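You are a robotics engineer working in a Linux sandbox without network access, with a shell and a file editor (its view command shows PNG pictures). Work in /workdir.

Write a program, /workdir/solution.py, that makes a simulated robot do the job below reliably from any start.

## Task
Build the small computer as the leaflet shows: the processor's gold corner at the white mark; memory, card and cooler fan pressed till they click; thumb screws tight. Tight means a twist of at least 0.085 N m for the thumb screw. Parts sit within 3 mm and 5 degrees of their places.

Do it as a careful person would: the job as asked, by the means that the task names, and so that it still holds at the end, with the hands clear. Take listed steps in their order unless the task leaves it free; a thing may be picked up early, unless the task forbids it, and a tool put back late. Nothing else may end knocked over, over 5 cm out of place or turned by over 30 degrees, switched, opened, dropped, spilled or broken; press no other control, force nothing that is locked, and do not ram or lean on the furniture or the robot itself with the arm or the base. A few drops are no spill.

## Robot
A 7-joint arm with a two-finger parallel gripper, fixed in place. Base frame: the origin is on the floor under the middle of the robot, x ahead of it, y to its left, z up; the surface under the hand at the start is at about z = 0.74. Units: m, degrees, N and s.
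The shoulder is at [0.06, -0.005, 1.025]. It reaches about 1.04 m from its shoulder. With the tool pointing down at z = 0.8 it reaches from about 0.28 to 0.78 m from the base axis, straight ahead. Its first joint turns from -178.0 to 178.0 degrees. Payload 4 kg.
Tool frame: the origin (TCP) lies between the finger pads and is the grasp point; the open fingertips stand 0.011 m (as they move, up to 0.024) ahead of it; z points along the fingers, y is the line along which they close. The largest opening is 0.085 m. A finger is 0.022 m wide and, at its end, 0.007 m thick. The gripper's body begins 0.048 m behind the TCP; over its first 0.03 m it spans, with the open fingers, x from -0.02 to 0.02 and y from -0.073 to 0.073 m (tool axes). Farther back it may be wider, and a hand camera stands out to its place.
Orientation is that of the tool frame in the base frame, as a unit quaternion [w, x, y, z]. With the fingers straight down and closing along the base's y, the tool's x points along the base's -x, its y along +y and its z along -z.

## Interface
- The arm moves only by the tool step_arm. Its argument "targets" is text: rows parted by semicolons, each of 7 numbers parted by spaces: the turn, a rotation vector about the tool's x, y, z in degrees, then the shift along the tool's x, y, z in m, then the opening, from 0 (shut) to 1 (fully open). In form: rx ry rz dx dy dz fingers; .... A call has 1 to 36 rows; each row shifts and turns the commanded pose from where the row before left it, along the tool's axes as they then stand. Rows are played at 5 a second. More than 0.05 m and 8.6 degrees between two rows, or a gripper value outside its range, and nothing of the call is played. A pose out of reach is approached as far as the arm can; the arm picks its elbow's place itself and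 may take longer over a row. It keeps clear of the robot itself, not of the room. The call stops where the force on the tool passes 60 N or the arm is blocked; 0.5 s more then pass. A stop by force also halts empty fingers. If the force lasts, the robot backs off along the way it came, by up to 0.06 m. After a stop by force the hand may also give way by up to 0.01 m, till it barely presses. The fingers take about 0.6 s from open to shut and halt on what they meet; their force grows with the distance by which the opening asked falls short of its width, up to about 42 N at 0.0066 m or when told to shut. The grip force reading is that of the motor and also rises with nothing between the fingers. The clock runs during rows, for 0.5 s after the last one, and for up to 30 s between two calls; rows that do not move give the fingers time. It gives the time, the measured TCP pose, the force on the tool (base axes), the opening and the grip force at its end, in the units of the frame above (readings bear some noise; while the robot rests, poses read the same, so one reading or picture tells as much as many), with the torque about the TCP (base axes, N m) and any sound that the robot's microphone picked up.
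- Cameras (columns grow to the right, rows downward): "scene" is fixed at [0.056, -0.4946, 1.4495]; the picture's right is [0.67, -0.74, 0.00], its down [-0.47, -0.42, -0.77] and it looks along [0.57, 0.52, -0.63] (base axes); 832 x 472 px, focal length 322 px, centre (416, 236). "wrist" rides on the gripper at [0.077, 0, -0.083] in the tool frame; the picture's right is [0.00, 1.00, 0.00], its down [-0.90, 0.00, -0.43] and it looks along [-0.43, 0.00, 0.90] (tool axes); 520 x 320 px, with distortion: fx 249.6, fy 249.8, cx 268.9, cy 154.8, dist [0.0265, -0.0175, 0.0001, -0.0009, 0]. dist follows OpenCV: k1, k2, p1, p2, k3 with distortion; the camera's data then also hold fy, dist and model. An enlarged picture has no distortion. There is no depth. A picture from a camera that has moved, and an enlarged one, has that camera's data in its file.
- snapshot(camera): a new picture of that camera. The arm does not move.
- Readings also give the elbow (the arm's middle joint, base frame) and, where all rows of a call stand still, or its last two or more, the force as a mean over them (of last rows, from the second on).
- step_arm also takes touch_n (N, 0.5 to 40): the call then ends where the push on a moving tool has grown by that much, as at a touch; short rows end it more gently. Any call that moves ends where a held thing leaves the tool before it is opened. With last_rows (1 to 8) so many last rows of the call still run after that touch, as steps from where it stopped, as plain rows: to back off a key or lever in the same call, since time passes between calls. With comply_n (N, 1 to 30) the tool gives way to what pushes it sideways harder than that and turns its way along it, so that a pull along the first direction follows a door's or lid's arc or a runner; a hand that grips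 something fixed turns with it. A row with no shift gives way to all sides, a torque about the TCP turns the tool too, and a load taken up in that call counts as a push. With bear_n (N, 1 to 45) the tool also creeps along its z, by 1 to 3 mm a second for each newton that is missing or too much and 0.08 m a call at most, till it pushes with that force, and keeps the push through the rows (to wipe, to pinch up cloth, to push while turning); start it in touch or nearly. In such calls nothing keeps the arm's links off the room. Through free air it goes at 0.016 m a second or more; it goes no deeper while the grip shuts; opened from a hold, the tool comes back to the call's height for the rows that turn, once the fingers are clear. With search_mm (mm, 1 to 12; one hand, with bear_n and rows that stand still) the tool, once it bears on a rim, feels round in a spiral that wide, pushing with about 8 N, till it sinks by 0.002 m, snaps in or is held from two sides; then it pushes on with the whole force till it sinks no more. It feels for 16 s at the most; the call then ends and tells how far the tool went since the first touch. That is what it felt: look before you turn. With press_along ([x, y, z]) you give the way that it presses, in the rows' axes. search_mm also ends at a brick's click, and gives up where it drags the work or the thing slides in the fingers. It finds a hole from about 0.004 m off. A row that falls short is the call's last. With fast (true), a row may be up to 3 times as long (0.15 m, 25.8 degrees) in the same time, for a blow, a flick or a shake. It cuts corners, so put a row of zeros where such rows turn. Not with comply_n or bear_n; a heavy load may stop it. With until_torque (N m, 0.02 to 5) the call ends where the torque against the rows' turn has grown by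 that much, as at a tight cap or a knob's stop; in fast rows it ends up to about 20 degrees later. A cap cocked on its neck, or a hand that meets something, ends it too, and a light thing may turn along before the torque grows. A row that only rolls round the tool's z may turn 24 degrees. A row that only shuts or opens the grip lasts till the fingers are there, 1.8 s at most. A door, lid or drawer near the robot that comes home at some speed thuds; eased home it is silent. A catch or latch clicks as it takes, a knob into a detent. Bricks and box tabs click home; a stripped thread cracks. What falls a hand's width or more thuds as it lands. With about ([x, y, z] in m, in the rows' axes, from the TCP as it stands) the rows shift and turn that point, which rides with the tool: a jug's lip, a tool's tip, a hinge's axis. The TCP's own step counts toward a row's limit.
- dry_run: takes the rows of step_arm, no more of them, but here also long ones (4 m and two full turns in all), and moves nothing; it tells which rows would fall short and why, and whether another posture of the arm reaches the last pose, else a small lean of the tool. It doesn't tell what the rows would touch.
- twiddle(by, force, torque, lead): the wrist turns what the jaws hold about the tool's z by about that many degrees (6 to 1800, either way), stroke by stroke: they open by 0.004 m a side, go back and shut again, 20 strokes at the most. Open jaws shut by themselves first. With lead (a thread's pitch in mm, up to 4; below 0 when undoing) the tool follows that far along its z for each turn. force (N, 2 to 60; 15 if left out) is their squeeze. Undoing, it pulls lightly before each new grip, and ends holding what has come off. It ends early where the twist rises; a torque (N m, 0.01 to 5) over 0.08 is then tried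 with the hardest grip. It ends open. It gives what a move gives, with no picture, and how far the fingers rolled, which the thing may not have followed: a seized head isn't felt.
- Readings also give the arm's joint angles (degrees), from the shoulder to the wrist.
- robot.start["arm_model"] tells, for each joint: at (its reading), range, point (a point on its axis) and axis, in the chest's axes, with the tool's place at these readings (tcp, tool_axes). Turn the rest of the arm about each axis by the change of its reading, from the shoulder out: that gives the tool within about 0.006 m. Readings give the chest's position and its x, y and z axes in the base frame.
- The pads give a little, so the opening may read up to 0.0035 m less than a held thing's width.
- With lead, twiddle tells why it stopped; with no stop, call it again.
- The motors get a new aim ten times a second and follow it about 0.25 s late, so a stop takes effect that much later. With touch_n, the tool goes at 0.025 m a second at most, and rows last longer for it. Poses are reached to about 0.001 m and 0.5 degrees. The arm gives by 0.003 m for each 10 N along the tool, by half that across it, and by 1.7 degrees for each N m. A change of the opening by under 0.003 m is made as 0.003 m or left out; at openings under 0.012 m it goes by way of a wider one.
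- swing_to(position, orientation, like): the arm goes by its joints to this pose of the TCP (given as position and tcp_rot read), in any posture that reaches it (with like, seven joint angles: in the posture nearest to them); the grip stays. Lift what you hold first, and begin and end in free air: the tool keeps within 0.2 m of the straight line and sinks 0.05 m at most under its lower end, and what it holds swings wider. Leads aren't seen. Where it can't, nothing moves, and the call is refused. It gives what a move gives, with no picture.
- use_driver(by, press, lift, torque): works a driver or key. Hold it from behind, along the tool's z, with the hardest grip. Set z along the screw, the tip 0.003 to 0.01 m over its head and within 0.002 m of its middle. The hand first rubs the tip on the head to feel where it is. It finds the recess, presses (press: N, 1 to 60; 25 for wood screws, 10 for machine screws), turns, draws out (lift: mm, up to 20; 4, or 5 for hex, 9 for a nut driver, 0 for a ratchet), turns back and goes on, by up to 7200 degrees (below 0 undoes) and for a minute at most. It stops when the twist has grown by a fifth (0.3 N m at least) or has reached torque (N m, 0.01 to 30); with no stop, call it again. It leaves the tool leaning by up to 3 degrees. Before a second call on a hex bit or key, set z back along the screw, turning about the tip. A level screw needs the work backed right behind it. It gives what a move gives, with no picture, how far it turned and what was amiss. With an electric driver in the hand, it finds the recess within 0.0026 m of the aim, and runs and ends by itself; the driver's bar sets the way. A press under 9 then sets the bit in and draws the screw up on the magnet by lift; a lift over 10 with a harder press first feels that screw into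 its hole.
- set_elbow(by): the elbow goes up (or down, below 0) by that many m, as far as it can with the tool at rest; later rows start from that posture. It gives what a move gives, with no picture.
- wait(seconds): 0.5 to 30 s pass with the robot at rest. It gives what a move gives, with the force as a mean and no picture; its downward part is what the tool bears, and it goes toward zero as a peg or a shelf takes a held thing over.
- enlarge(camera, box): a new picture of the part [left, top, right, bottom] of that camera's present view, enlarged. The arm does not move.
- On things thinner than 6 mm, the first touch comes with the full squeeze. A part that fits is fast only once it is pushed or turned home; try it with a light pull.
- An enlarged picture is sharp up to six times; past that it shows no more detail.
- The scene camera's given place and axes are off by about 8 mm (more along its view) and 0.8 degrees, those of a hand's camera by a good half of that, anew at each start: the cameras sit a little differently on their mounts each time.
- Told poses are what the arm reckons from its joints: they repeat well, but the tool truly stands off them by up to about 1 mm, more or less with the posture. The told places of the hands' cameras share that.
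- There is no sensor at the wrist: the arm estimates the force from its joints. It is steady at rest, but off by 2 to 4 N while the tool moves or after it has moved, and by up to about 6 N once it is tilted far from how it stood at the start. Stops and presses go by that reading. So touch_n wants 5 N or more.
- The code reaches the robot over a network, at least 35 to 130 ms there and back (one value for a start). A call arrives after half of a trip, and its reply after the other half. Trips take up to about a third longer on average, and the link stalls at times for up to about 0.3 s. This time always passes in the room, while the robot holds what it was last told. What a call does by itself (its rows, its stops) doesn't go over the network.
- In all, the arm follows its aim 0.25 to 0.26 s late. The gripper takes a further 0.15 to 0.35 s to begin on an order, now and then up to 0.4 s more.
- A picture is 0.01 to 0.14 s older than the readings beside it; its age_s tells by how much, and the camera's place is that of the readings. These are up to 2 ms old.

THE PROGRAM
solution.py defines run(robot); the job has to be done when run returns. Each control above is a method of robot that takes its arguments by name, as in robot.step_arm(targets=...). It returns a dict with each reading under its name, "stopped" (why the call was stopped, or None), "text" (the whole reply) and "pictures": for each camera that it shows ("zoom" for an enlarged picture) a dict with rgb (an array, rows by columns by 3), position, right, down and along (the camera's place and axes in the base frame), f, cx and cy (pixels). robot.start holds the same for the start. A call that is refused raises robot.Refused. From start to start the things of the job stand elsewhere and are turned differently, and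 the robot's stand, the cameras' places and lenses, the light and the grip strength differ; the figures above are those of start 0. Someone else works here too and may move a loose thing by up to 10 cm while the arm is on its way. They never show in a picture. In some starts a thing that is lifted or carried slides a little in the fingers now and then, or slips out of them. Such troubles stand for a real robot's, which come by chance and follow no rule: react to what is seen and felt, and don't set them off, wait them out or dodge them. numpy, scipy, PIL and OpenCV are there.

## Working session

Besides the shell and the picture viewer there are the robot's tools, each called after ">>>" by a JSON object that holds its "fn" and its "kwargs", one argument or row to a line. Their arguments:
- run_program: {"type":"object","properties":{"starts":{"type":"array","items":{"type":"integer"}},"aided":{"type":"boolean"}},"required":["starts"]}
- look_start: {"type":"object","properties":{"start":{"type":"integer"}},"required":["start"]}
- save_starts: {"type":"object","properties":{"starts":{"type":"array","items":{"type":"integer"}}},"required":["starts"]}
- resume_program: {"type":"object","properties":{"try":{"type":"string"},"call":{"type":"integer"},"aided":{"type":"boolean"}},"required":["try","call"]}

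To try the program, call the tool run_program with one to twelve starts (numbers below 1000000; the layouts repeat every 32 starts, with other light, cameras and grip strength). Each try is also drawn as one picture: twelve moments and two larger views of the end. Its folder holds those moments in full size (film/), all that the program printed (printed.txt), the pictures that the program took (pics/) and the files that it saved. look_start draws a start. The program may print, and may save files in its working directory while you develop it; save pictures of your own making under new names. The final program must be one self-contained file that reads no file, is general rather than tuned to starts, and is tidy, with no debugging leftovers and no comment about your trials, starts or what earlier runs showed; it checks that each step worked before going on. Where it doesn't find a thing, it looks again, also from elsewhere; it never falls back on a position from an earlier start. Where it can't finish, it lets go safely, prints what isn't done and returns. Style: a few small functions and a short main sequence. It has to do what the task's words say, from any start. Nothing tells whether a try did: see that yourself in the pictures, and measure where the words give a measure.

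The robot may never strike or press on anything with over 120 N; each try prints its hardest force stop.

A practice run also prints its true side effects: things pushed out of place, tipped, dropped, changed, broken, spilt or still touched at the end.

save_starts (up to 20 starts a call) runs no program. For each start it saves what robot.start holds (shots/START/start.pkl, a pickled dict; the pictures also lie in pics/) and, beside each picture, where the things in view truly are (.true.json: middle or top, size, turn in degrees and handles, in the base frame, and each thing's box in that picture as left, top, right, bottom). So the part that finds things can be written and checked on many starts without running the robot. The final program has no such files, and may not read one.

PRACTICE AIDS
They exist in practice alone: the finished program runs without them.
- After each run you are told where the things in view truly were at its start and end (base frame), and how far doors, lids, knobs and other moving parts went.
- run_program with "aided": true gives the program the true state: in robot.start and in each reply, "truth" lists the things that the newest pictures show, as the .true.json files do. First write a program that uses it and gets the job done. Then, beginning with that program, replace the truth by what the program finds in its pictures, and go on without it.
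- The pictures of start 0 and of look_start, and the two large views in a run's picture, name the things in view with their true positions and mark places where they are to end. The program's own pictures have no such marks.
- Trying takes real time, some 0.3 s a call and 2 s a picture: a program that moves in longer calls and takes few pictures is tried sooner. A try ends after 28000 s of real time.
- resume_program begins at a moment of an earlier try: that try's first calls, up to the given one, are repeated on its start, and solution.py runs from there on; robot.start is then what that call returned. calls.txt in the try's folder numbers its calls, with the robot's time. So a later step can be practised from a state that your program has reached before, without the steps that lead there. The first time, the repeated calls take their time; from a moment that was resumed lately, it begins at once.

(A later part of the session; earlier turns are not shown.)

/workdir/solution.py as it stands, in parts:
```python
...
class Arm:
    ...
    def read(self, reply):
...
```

>>> {"fn": "run_program", "kwargs": {
  "starts": [193,195,197,200,203,206,209,211,216,219,220,223]
}}

```text
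start 193: the program ran to its end; ended at 1591 s after 583 calls; force stops 0; side effects: none; picture: runs/055_start193/film.png
truly, at the start (base frame, m): small mainboard middle [0.169, 0.642, 0.768], turned -42.0 degrees; new processor middle [0.189, 0.369, 0.756], turned -20.0 degrees; small heatsink middle [0.118, 0.464, 0.757], turned 137.0 degrees; slim power unit middle [0.475, 0.024, 0.761], turned 41.0 degrees; twin drive cage middle [0.567, 0.265, 0.763], turned -22.0 degrees; small hard drive middle [0.693, 0.149, 0.78], turned -52.0 degrees; small hard drive middle [0.713, 0.122, 0.78], turned -52.0 degrees; white case fan middle [0.825, 0.222, 0.77], turned -140.0 degrees; thumb screw middle [0.248, 0.322, 0.763], turned -43.0 degrees; thumb screw middle [0.278, 0.294, 0.763], turned -43.0 degrees; thumb screw middle [0.309, 0.265, 0.763], turned -43.0 degrees; cooler fan middle [-0.022, 0.545, 0.747], turned -9.0 degrees; blue memory module middle [0.514, 0.108, 0.76], turned -61.0 degrees; blue memory module middle [0.542, 0.123, 0.76], turned -61.0 degrees; network card middle [0.386, 0.189, 0.769], turned -40.0 degrees; memory stand middle [0.528, 0.116, 0.746], turned -61.0 degrees
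truly, at the end (base frame, m): small mainboard middle [0.356, 0.463, 0.77], turned -45.0 degrees; small heatsink middle [0.379, 0.466, 0.782], turned 135.0 degrees; slim power unit middle [0.499, 0.338, 0.769], turned -45.0 degrees; twin drive cage middle [0.45, 0.386, 0.779], turned -45.0 degrees; small hard drive middle [0.454, 0.406, 0.794], turned -45.0 degrees; small hard drive middle [0.471, 0.389, 0.794], turned -45.0 degrees; white case fan middle [0.378, 0.314, 0.778], turned -45.0 degrees; thumb screw middle [0.407, 0.342, 0.765], turned -43.0 degrees; thumb screw middle [0.442, 0.439, 0.765], turned -50.0 degrees; thumb screw middle [0.247, 0.462, 0.765], turned -90.0 degrees; cooler fan middle [0.379, 0.466, 0.801], turned -45.0 degrees; blue memory module middle [0.334, 0.432, 0.775], turned -45.0 degrees; blue memory module middle [0.318, 0.416, 0.775], turned -45.0 degrees; network card middle [0.34, 0.534, 0.784], turned -45.0 degrees; leaflet middle [0.62, 0.504, 0.873], turned -46.0 degrees; small computer case middle [0.398, 0.407, 0.775], turned -45.0 degrees

start 195: the program ran to its end; ended at 1516 s after 560 calls; force stops 0; side effects: none; picture: runs/055_start195/film.png
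truly, at the start (base frame, m): small mainboard middle [0.254, 0.658, 0.768], turned -41.0 degrees; new processor middle [0.188, 0.381, 0.756], turned -25.0 degrees; small heatsink middle [0.165, 0.515, 0.757], turned 174.0 degrees; slim power unit middle [0.644, 0.361, 0.761], turned -134.0 degrees; twin drive cage middle [0.713, 0.221, 0.763], turned -59.0 degrees; small hard drive middle [0.796, 0.176, 0.78], turned -12.0 degrees; small hard drive middle [0.829, 0.169, 0.78], turned -12.0 degrees; white case fan middle [0.596, -0.063, 0.77], turned -47.0 degrees; thumb screw middle [0.307, 0.29, 0.763], turned -60.0 degrees; thumb screw middle [0.328, 0.253, 0.763], turned -60.0 degrees; thumb screw middle [0.349, 0.217, 0.763], turned -60.0 degrees; cooler fan middle [0.054, 0.664, 0.747], turned 8.0 degrees; blue memory module middle [0.529, 0.077, 0.76], turned -74.0 degrees; blue memory module middle [0.56, 0.086, 0.76], turned -74.0 degrees; network card middle [0.373, 0.144, 0.769], turned -33.0 degrees; memory stand middle [0.544, 0.081, 0.746], turned -74.0 degrees
truly, at the end (base frame, m): small mainboard middle [0.392, 0.427, 0.77], turned -45.0 degrees; small heatsink middle [0.414, 0.43, 0.782], turned -45.0 degrees; slim power unit middle [0.534, 0.302, 0.769], turned -45.0 degrees; twin drive cage middle [0.486, 0.351, 0.779], turned -45.0 degrees; small hard drive middle [0.488, 0.371, 0.794], turned -45.0 degrees; small hard drive middle [0.506, 0.354, 0.794], turned -45.0 degrees; white case fan middle [0.414, 0.278, 0.778], turned -45.0 degrees; thumb screw middle [0.442, 0.306, 0.765], turned -81.0 degrees; thumb screw middle [0.477, 0.404, 0.765], turned -61.0 degrees; thumb screw middle [0.283, 0.427, 0.765], turned -36.0 degrees; cooler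 fan middle [0.414, 0.43, 0.801], turned -45.0 degrees; blue memory module middle [0.369, 0.396, 0.775], turned -45.0 degrees; blue memory module middle [0.353, 0.38, 0.775], turned -45.0 degrees; network card middle [0.375, 0.497, 0.784], turned -45.0 degrees; small computer case middle [0.433, 0.372, 0.775], turned -45.0 degrees; screw stand middle [0.328, 0.253, 0.748], turned -60.0 degrees

start 197: the program ran to its end; ended at 2437 s after 954 calls; force stops 0; side effects: none; picture: runs/055_start197/film.png
truly, at the start (base frame, m): small mainboard middle [0.293, 0.6, 0.768], turned -49.0 degrees; new processor middle [0.24, 0.268, 0.756], turned -42.0 degrees; small heatsink middle [0.222, 0.447, 0.757], turned 114.0 degrees; slim power unit middle [0.621, 0.174, 0.761], turned -45.0 degrees; twin drive cage middle [0.674, 0.114, 0.763], turned -35.0 degrees; small hard drive middle [0.749, 0.098, 0.78], turned -46.0 degrees; small hard drive middle [0.772, 0.074, 0.78], turned -46.0 degrees; white case fan middle [0.667, -0.09, 0.77], turned 133.0 degrees; thumb screw middle [0.332, 0.264, 0.763], turned -52.0 degrees; thumb screw middle [0.358, 0.231, 0.763], turned -52.0 degrees; thumb screw middle [0.384, 0.198, 0.763], turned -52.0 degrees; cooler fan middle [0.153, 0.519, 0.747], turned 158.0 degrees; blue memory module middle [0.514, 0.029, 0.76], turned -75.0 degrees; blue memory module middle [0.545, 0.037, 0.76], turned -75.0 degrees; network card middle [0.441, 0.126, 0.769], turned -47.0 degrees; screw stand middle [0.358, 0.231, 0.748], turned -52.0 degrees
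truly, at the end (base frame, m): small mainboard middle [0.426, 0.392, 0.77], turned -45.0 degrees; small heatsink middle [0.448, 0.394, 0.782], turned 135.0 degrees; slim power unit middle [0.57, 0.268, 0.769], turned -45.0 degrees; twin drive cage middle [0.521, 0.316, 0.779], turned -45.0 degrees; small hard drive middle [0.524, 0.335, 0.794], turned -45.0 degrees; small hard drive middle [0.541, 0.318, 0.794], turned -45.0 degrees; white case fan middle [0.449, 0.243, 0.778], turned -45.0 degrees; thumb screw middle [0.512, 0.369, 0.765], turned -61.0 degrees; thumb screw middle [0.318, 0.391, 0.765], turned -63.0 degrees; thumb screw middle [0.478, 0.271, 0.765], turned -62.0 degrees; cooler fan middle [0.448, 0.394, 0.801], turned 135.0 degrees; blue memory module middle [0.404, 0.361, 0.775], turned -45.0 degrees; blue memory module middle [0.388, 0.345, 0.775], turned -45.0 degrees; network card middle [0.409, 0.462, 0.784], turned -45.0 degrees; small computer case middle [0.468, 0.337, 0.775], turned -45.0 degrees; screw stand middle [0.358, 0.231, 0.748], turned -52.0 degrees

start 200: the program ran to its end; ended at 1480 s after 533 calls; force stops 0; side effects: none; picture: runs/055_start200/film.png
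truly, at the start (base frame, m): small mainboard middle [0.275, 0.62, 0.768], turned -33.0 degrees; new processor middle [0.324, 0.341, 0.756], turned -24.0 degrees; small heatsink middle [0.209, 0.422, 0.757], turned 13.0 degrees; slim power unit middle [0.689, 0.218, 0.761], turned -31.0 degrees; twin drive cage middle [0.845, 0.014, 0.763], turned 75.0 degrees; small hard drive middle [0.817, 0.196, 0.78], turned -55.0 degrees; small hard drive middle [0.836, 0.168, 0.78], turned -55.0 degrees; white case fan middle [0.727, 0.067, 0.77], turned 79.0 degrees; thumb screw middle [0.366, 0.235, 0.763], turned -44.0 degrees; thumb screw middle [0.396, 0.206, 0.763], turned -44.0 degrees; thumb screw middle [0.426, 0.177, 0.763], turned -44.0 degrees; cooler fan middle [0.149, 0.512, 0.747], turned -30.0 degrees; blue memory module middle [0.574, 0.049, 0.76], turned -41.0 degrees; blue memory module middle [0.595, 0.073, 0.76], turned -41.0 degrees; network card middle [0.491, 0.124, 0.769], turned -49.0 degrees; processor rest middle [0.324, 0.341, 0.747], turned -24.0 degrees
truly, at the end (base frame, m): small mainboard middle [0.462, 0.426, 0.77], turned -45.0 degrees; small heatsink middle [0.486, 0.429, 0.782], turned 135.0 degrees; slim power unit middle [0.603, 0.301, 0.769], turned -45.0 degrees; twin drive cage middle [0.555, 0.349, 0.779], turned -45.0 degrees; small hard drive middle [0.558, 0.37, 0.794], turned -45.0 degrees; small hard drive middle [0.576, 0.353, 0.794], turned -45.0 degrees; white case fan middle [0.483, 0.278, 0.778], turned -45.0 degrees; thumb screw middle [0.353, 0.426, 0.765], turned -64.0 degrees; thumb screw middle [0.547, 0.402, 0.765], turned -52.0 degrees; thumb screw middle [0.512, 0.305, 0.765], turned -28.0 degrees; cooler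 fan middle [0.486, 0.429, 0.801], turned -46.0 degrees; blue memory module middle [0.439, 0.395, 0.775], turned -45.0 degrees; blue memory module middle [0.423, 0.379, 0.775], turned -45.0 degrees; network card middle [0.446, 0.497, 0.784], turned -46.0 degrees; small computer case middle [0.503, 0.371, 0.775], turned -45.0 degrees; screw stand middle [0.396, 0.206, 0.748], turned -44.0 degrees

start 203: the program ran to its end; ended at 1765 s after 663 calls; force stops 0; side effects: none; picture: runs/055_start203/film.png
truly, at the start (base frame, m): small mainboard middle [0.643, 0.428, 0.768], turned -85.0 degrees; new processor middle [0.471, 0.298, 0.756], turned -64.0 degrees; small heatsink middle [0.48, 0.443, 0.757], turned 163.0 degrees; slim power unit middle [0.67, -0.053, 0.761], turned -85.0 degrees; twin drive cage middle [0.652, -0.162, 0.763], turned -90.0 degrees; small hard drive middle [0.712, -0.232, 0.78], turned -76.0 degrees; small hard drive middle [0.72, -0.265, 0.78], turned -76.0 degrees; white case fan middle [0.587, -0.286, 0.77], turned -94.0 degrees; thumb screw middle [0.46, 0.199, 0.763], turned -93.0 degrees; thumb screw middle [0.458, 0.157, 0.763], turned -93.0 degrees; thumb screw middle [0.457, 0.115, 0.763], turned -93.0 degrees; cooler fan middle [0.495, 0.528, 0.747], turned -89.0 degrees; blue memory module middle [0.462, -0.094, 0.76], turned -102.0 degrees; blue memory module middle [0.493, -0.101, 0.76], turned -102.0 degrees; network card middle [0.42, 0.045, 0.769], turned -128.0 degrees; screw stand middle [0.458, 0.157, 0.748], turned -93.0 degrees
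truly, at the end (base frame, m): small mainboard middle [0.629, 0.225, 0.77], turned -90.0 degrees; small heatsink middle [0.648, 0.212, 0.782], turned -90.0 degrees; slim power unit middle [0.642, 0.036, 0.769], turned -90.0 degrees; twin drive cage middle [0.641, 0.105, 0.779], turned -90.0 degrees; small hard drive middle [0.659, 0.117, 0.794], turned -90.0 degrees; small hard drive middle [0.657, 0.093, 0.794], turned -90.0 degrees; white case fan middle [0.54, 0.104, 0.778], turned -90.0 degrees; thumb screw middle [0.579, 0.104, 0.765], turned -143.0 degrees; thumb screw middle [0.673, 0.148, 0.765], turned -113.0 degrees; thumb screw middle [0.552, 0.302, 0.765], turned -115.0 degrees; cooler fan middle [0.648, 0.212, 0.801], turned -180.0 degrees; blue memory module middle [0.593, 0.219, 0.775], turned -90.0 degrees; blue memory module middle [0.569, 0.219, 0.775], turned -90.0 degrees; network card middle [0.667, 0.287, 0.784], turned -90.0 degrees; small computer case middle [0.619, 0.157, 0.775], turned -90.0 degrees; screw stand middle [0.458, 0.157, 0.748], turned -93.0 degrees

start 206: the program ran to its end; ended at 1441 s after 502 calls; force stops 0; side effects: none; picture: runs/055_start206/film.png
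truly, at the start (base frame, m): small mainboard middle [0.176, 0.659, 0.768], turned -79.0 degrees; new processor middle [0.209, 0.377, 0.756], turned -80.0 degrees; small heatsink middle [0.046, 0.534, 0.757], turned -43.0 degrees; slim power unit middle [0.594, 0.259, 0.761], turned -71.0 degrees; twin drive cage middle [0.78, 0.087, 0.763], turned 153.0 degrees; small hard drive middle [0.607, 0.07, 0.78], turned -49.0 degrees; small hard drive middle [0.63, 0.044, 0.78], turned -49.0 degrees; white case fan middle [0.513, -0.005, 0.77], turned 89.0 degrees; thumb screw middle [0.253, 0.278, 0.763], turned -26.0 degrees; thumb screw middle [0.291, 0.26, 0.763], turned -26.0 degrees; thumb screw middle [0.329, 0.242, 0.763], turned -26.0 degrees; cooler fan middle [0.128, 0.429, 0.747], turned 20.0 degrees; blue memory module middle [0.492, 0.12, 0.76], turned -49.0 degrees; blue memory module middle [0.516, 0.141, 0.76], turned -49.0 degrees; network card middle [0.358, 0.177, 0.769], turned -46.0 degrees; processor rest middle [0.209, 0.377, 0.747], turned -80.0 degrees
truly, at the end (base frame, m): small mainboard middle [0.356, 0.463, 0.77], turned -45.0 degrees; small heatsink middle [0.379, 0.466, 0.782], turned -45.0 degrees; slim power unit middle [0.499, 0.338, 0.769], turned -45.0 degrees; twin drive cage middle [0.451, 0.385, 0.779], turned -45.0 degrees; small hard drive middle [0.454, 0.407, 0.794], turned -45.0 degrees; small hard drive middle [0.472, 0.388, 0.794], turned -45.0 degrees; white case fan middle [0.379, 0.314, 0.778], turned -45.0 degrees; thumb screw middle [0.247, 0.463, 0.765], turned -37.0 degrees; thumb screw middle [0.442, 0.439, 0.765], turned -25.0 degrees; thumb screw middle [0.407, 0.342, 0.765], turned -31.0 degrees; cooler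 fan middle [0.379, 0.466, 0.801], turned -45.0 degrees; blue memory module middle [0.334, 0.431, 0.775], turned -45.0 degrees; blue memory module middle [0.318, 0.416, 0.775], turned -45.0 degrees; network card middle [0.34, 0.533, 0.784], turned -45.0 degrees; small computer case middle [0.398, 0.408, 0.775], turned -45.0 degrees; leaflet middle [0.668, 0.563, 0.873], turned -30.0 degrees

start 209: the program ran to its end; ended at 1500 s after 557 calls; force stops 0; side effects: none; picture: runs/055_start209/film.png
truly, at the start (base frame, m): small mainboard middle [0.279, 0.68, 0.768], turned -50.0 degrees; new processor middle [0.257, 0.346, 0.756], turned -19.0 degrees; small heatsink middle [0.141, 0.52, 0.757], turned 67.0 degrees; slim power unit middle [0.753, -0.01, 0.761], turned 151.0 degrees; twin drive cage middle [0.664, 0.249, 0.763], turned 73.0 degrees; small hard drive middle [0.74, 0.169, 0.78], turned -48.0 degrees; small hard drive middle [0.763, 0.144, 0.78], turned -48.0 degrees; white case fan middle [0.698, 0.046, 0.77], turned 39.0 degrees; thumb screw middle [0.351, 0.336, 0.763], turned -45.0 degrees; thumb screw middle [0.381, 0.306, 0.763], turned -45.0 degrees; thumb screw middle [0.41, 0.276, 0.763], turned -45.0 degrees; cooler fan middle [0.011, 0.595, 0.747], turned -19.0 degrees; blue memory module middle [0.569, 0.131, 0.76], turned -26.0 degrees; blue memory module middle [0.583, 0.16, 0.76], turned -26.0 degrees; network card middle [0.42, 0.172, 0.769], turned -62.0 degrees; screw stand middle [0.381, 0.306, 0.748], turned -45.0 degrees
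truly, at the end (base frame, m): small mainboard middle [0.427, 0.463, 0.77], turned -45.0 degrees; small heatsink middle [0.451, 0.465, 0.782], turned 135.0 degrees; slim power unit middle [0.569, 0.337, 0.769], turned -45.0 degrees; twin drive cage middle [0.521, 0.386, 0.779], turned -45.0 degrees; small hard drive middle [0.524, 0.406, 0.794], turned -45.0 degrees; small hard drive middle [0.54, 0.389, 0.794], turned -45.0 degrees; white case fan middle [0.449, 0.314, 0.778], turned -45.0 degrees; thumb screw middle [0.512, 0.439, 0.765], turned -50.0 degrees; thumb screw middle [0.318, 0.463, 0.765], turned -33.0 degrees; thumb screw middle [0.477, 0.342, 0.765], turned -59.0 degrees; cooler fan middle [0.451, 0.465, 0.801], turned -45.0 degrees; blue memory module middle [0.404, 0.431, 0.775], turned -45.0 degrees; blue memory module middle [0.389, 0.416, 0.775], turned -45.0 degrees; network card middle [0.411, 0.533, 0.784], turned -45.0 degrees; small computer case middle [0.468, 0.407, 0.775], turned -45.0 degrees; screw stand middle [0.381, 0.306, 0.748], turned -45.0 degrees

start 211: the program ran to its end; ended at 1516 s after 540 calls; force stops 0; side effects: none; picture: runs/055_start211/film.png
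truly, at the start (base frame, m): small mainboard middle [0.252, 0.613, 0.768], turned -51.0 degrees; new processor middle [0.242, 0.338, 0.756], turned -42.0 degrees; small heatsink middle [0.198, 0.45, 0.757], turned -51.0 degrees; slim power unit middle [0.681, 0.297, 0.761], turned -60.0 degrees; twin drive cage middle [0.858, 0.268, 0.763], turned 156.0 degrees; small hard drive middle [0.687, 0.09, 0.78], turned -46.0 degrees; small hard drive middle [0.711, 0.066, 0.78], turned -46.0 degrees; white case fan middle [0.897, 0.086, 0.77], turned -49.0 degrees; thumb screw middle [0.321, 0.282, 0.763], turned -49.0 degrees; thumb screw middle [0.348, 0.25, 0.763], turned -49.0 degrees; thumb screw middle [0.376, 0.219, 0.763], turned -49.0 degrees; cooler fan middle [0.073, 0.55, 0.747], turned 120.0 degrees; blue memory module middle [0.599, 0.166, 0.76], turned -52.0 degrees; blue memory module middle [0.624, 0.186, 0.76], turned -52.0 degrees; network card middle [0.456, 0.139, 0.769], turned -34.0 degrees; card stand middle [0.453, 0.148, 0.746], turned 56.0 degrees
truly, at the end (base frame, m): small mainboard middle [0.427, 0.462, 0.77], turned -45.0 degrees; small heatsink middle [0.449, 0.465, 0.782], turned -45.0 degrees; slim power unit middle [0.57, 0.338, 0.769], turned -45.0 degrees; twin drive cage middle [0.521, 0.386, 0.779], turned -45.0 degrees; small hard drive middle [0.524, 0.408, 0.794], turned -45.0 degrees; small hard drive middle [0.541, 0.389, 0.794], turned -45.0 degrees; white case fan middle [0.449, 0.313, 0.778], turned -45.0 degrees; thumb screw middle [0.477, 0.342, 0.765], turned -63.0 degrees; thumb screw middle [0.318, 0.462, 0.765], turned -37.0 degrees; thumb screw middle [0.512, 0.439, 0.765], turned -62.0 degrees; cooler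 fan middle [0.449, 0.465, 0.801], turned 45.0 degrees; blue memory module middle [0.404, 0.431, 0.775], turned -45.0 degrees; blue memory module middle [0.389, 0.416, 0.775], turned -45.0 degrees; network card middle [0.41, 0.533, 0.784], turned -45.0 degrees; small computer case middle [0.468, 0.407, 0.775], turned -45.0 degrees; memory stand middle [0.611, 0.176, 0.746], turned -52.0 degrees

start 216: the program ran to its end; ended at 1393 s after 500 calls; force stops 0; side effects: none; picture: runs/055_start216/film.png
truly, at the start (base frame, m): small mainboard middle [0.665, 0.191, 0.768], turned -77.0 degrees; new processor middle [0.469, 0.065, 0.756], turned -62.0 degrees; small heatsink middle [0.485, 0.165, 0.757], turned -81.0 degrees; slim power unit middle [0.5, -0.522, 0.761], turned -56.0 degrees; twin drive cage middle [0.645, -0.369, 0.763], turned -100.0 degrees; small hard drive middle [0.798, -0.454, 0.78], turned -92.0 degrees; small hard drive middle [0.797, -0.488, 0.78], turned -92.0 degrees; white case fan middle [0.405, -0.288, 0.77], turned -74.0 degrees; thumb screw middle [0.404, -0.058, 0.763], turned -93.0 degrees; thumb screw middle [0.402, -0.1, 0.763], turned -93.0 degrees; thumb screw middle [0.4, -0.142, 0.763], turned -93.0 degrees; cooler fan middle [0.415, 0.305, 0.747], turned -81.0 degrees; blue memory module middle [0.472, -0.357, 0.76], turned -82.0 degrees; blue memory module middle [0.504, -0.353, 0.76], turned -82.0 degrees; network card middle [0.425, -0.223, 0.769], turned -88.0 degrees; card stand middle [0.431, -0.215, 0.746], turned 2.0 degrees
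truly, at the end (base frame, m): small mainboard middle [0.629, -0.025, 0.77], turned -90.0 degrees; small heatsink middle [0.647, -0.039, 0.782], turned 90.0 degrees; slim power unit middle [0.642, -0.213, 0.769], turned -90.0 degrees; twin drive cage middle [0.641, -0.145, 0.779], turned -90.0 degrees; small hard drive middle [0.657, -0.133, 0.794], turned -90.0 degrees; small hard drive middle [0.657, -0.158, 0.794], turned -90.0 degrees; white case fan middle [0.539, -0.145, 0.778], turned -90.0 degrees; thumb screw middle [0.551, 0.052, 0.765], turned -117.0 degrees; thumb screw middle [0.672, -0.102, 0.765], turned -95.0 degrees; thumb screw middle [0.579, -0.146, 0.765], turned -109.0 degrees; cooler fan middle [0.647, -0.039, 0.801], turned -89.0 degrees; blue memory module middle [0.59, -0.031, 0.775], turned -90.0 degrees; blue memory module middle [0.568, -0.031, 0.775], turned -90.0 degrees; network card middle [0.667, 0.037, 0.784], turned -89.0 degrees; small computer case middle [0.619, -0.093, 0.775], turned -90.0 degrees; card stand middle [0.431, -0.215, 0.746], turned 2.0 degrees

start 219: the program ran to its end; ended at 1792 s after 651 calls; force stops 0; side effects: none; picture: runs/055_start219/film.png
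truly, at the start (base frame, m): small mainboard middle [0.564, 0.136, 0.768], turned -98.0 degrees; new processor middle [0.312, -0.045, 0.756], turned -81.0 degrees; small heatsink middle [0.366, 0.136, 0.757], turned -88.0 degrees; slim power unit middle [0.559, -0.368, 0.761], turned -81.0 degrees; twin drive cage middle [0.496, -0.489, 0.763], turned -91.0 degrees; small hard drive middle [0.656, -0.525, 0.78], turned -52.0 degrees; small hard drive middle [0.677, -0.552, 0.78], turned -52.0 degrees; white case fan middle [0.479, -0.603, 0.77], turned 72.0 degrees; thumb screw middle [0.318, -0.126, 0.763], turned -56.0 degrees; thumb screw middle [0.341, -0.161, 0.763], turned -56.0 degrees; thumb screw middle [0.365, -0.196, 0.763], turned -56.0 degrees; cooler fan middle [0.423, 0.331, 0.747], turned 134.0 degrees; blue memory module middle [0.319, -0.408, 0.76], turned -90.0 degrees; blue memory module middle [0.351, -0.408, 0.76], turned -90.0 degrees; network card middle [0.318, -0.277, 0.769], turned -92.0 degrees; card stand middle [0.325, -0.27, 0.746], turned -2.0 degrees
truly, at the end (base frame, m): small mainboard middle [0.528, -0.075, 0.77], turned -90.0 degrees; small heatsink middle [0.547, -0.089, 0.782], turned 90.0 degrees; slim power unit middle [0.542, -0.264, 0.769], turned -90.0 degrees; twin drive cage middle [0.541, -0.195, 0.779], turned -90.0 degrees; small hard drive middle [0.558, -0.183, 0.794], turned -90.0 degrees; small hard drive middle [0.558, -0.208, 0.794], turned -90.0 degrees; white case fan middle [0.439, -0.196, 0.778], turned -90.0 degrees; thumb screw middle [0.451, 0.002, 0.765], turned -51.0 degrees; thumb screw middle [0.479, -0.196, 0.765], turned -71.0 degrees; cooler fan middle [0.547, -0.089, 0.801], turned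 90.0 degrees; blue memory module middle [0.49, -0.081, 0.775], turned -90.0 degrees; blue memory module middle [0.468, -0.081, 0.775], turned -90.0 degrees; network card middle [0.566, -0.013, 0.784], turned -90.0 degrees; drive stand middle [0.666, -0.541, 0.751], turned 38.0 degrees; memory stand middle [0.335, -0.408, 0.746], turned -90.0 degrees; leaflet middle [0.833, -0.226, 0.873], turned -104.0 degrees

start 220: the program ran to its end; ended at 1595 s after 583 calls; force stops 0; side effects: none; picture: runs/055_start220/film.png
truly, at the start (base frame, m): small mainboard middle [0.575, 0.474, 0.768], turned -87.0 degrees; new processor middle [0.43, 0.412, 0.756], turned -90.0 degrees; small heatsink middle [0.414, 0.497, 0.757], turned -98.0 degrees; slim power unit middle [0.644, -0.055, 0.761], turned 50.0 degrees; twin drive cage middle [0.511, -0.276, 0.763], turned -103.0 degrees; small hard drive middle [0.67, -0.193, 0.78], turned -94.0 degrees; small hard drive middle [0.668, -0.226, 0.78], turned -94.0 degrees; white case fan middle [0.433, -0.159, 0.77], turned 143.0 degrees; thumb screw middle [0.415, 0.268, 0.763], turned -118.0 degrees; thumb screw middle [0.395, 0.231, 0.763], turned -118.0 degrees; thumb screw middle [0.376, 0.194, 0.763], turned -118.0 degrees; cooler fan middle [0.602, 0.666, 0.747], turned 116.0 degrees; blue memory module middle [0.456, -0.048, 0.76], turned -95.0 degrees; blue memory module middle [0.488, -0.051, 0.76], turned -95.0 degrees; network card middle [0.369, 0.055, 0.769], turned -96.0 degrees; drive stand middle [0.669, -0.21, 0.751], turned -4.0 degrees
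truly, at the end (base frame, m): small mainboard middle [0.579, 0.276, 0.77], turned -90.0 degrees; small heatsink middle [0.597, 0.262, 0.782], turned -90.0 degrees; slim power unit middle [0.592, 0.087, 0.769], turned -90.0 degrees; twin drive cage middle [0.591, 0.155, 0.779], turned -90.0 degrees; small hard drive middle [0.608, 0.168, 0.794], turned -90.0 degrees; small hard drive middle [0.608, 0.142, 0.794], turned -90.0 degrees; white case fan middle [0.489, 0.154, 0.778], turned -90.0 degrees; thumb screw middle [0.529, 0.154, 0.765], turned -132.0 degrees; thumb screw middle [0.622, 0.199, 0.765], turned -131.0 degrees; thumb screw middle [0.501, 0.352, 0.765], turned -146.0 degrees; cooler fan middle [0.597, 0.262, 0.801], turned 90.0 degrees; blue memory module middle [0.54, 0.27, 0.775], turned -90.0 degrees; blue memory module middle [0.519, 0.27, 0.775], turned -90.0 degrees; network card middle [0.617, 0.338, 0.784], turned -90.0 degrees; small computer case middle [0.569, 0.207, 0.775], turned -90.0 degrees; leaflet middle [0.832, 0.251, 0.873], turned -86.0 degrees

start 223: the program ran to its end; ended at 2794 s after 1226 calls; force stops 0; side effects: none; picture: runs/055_start223/film.png
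truly, at the start (base frame, m): small mainboard middle [0.285, 0.661, 0.768], turned -40.0 degrees; new processor middle [0.22, 0.388, 0.756], turned -51.0 degrees; small heatsink middle [0.18, 0.492, 0.757], turned 148.0 degrees; slim power unit middle [0.619, 0.253, 0.761], turned -49.0 degrees; twin drive cage middle [0.712, 0.209, 0.763], turned -31.0 degrees; small hard drive middle [0.805, 0.195, 0.78], turned -59.0 degrees; small hard drive middle [0.823, 0.166, 0.78], turned -59.0 degrees; white case fan middle [0.702, 0.377, 0.77], turned 133.0 degrees; thumb screw middle [0.282, 0.322, 0.763], turned -38.0 degrees; thumb screw middle [0.315, 0.296, 0.763], turned -38.0 degrees; thumb screw middle [0.348, 0.269, 0.763], turned -38.0 degrees; cooler fan middle [0.057, 0.656, 0.747], turned -158.0 degrees; blue memory module middle [0.535, 0.114, 0.76], turned -66.0 degrees; blue memory module middle [0.565, 0.127, 0.76], turned -66.0 degrees; network card middle [0.426, 0.159, 0.769], turned -33.0 degrees; screw stand middle [0.315, 0.296, 0.748], turned -38.0 degrees
truly, at the end (base frame, m): small mainboard middle [0.427, 0.463, 0.77], turned -45.0 degrees; small heatsink middle [0.449, 0.466, 0.782], turned 135.0 degrees; slim power unit middle [0.569, 0.338, 0.769], turned -45.0 degrees; twin drive cage middle [0.485, 0.35, 0.786], turned 135.0 degrees; small hard drive middle [0.805, 0.195, 0.78], turned -59.0 degrees; small hard drive middle [0.823, 0.166, 0.78], turned -59.0 degrees; white case fan middle [0.702, 0.377, 0.77], turned 133.0 degrees; thumb screw middle [0.512, 0.439, 0.765], turned -63.0 degrees; thumb screw middle [0.318, 0.462, 0.765], turned -30.0 degrees; thumb screw middle [0.346, 0.273, 0.763], turned -119.0 degrees; cooler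 fan middle [0.449, 0.466, 0.801], turned 136.0 degrees; blue memory module middle [0.404, 0.431, 0.775], turned -45.0 degrees; blue memory module middle [0.389, 0.416, 0.775], turned -45.0 degrees; network card middle [0.41, 0.533, 0.784], turned -45.0 degrees; screw stand middle [0.314, 0.301, 0.748], turned -41.0 degrees; card stand middle [0.423, 0.168, 0.746], turned 57.0 degrees
Stopped at the thumb screw: the arm did not get where it should.
Not done: thumb screw, case fan, drive, drive
```

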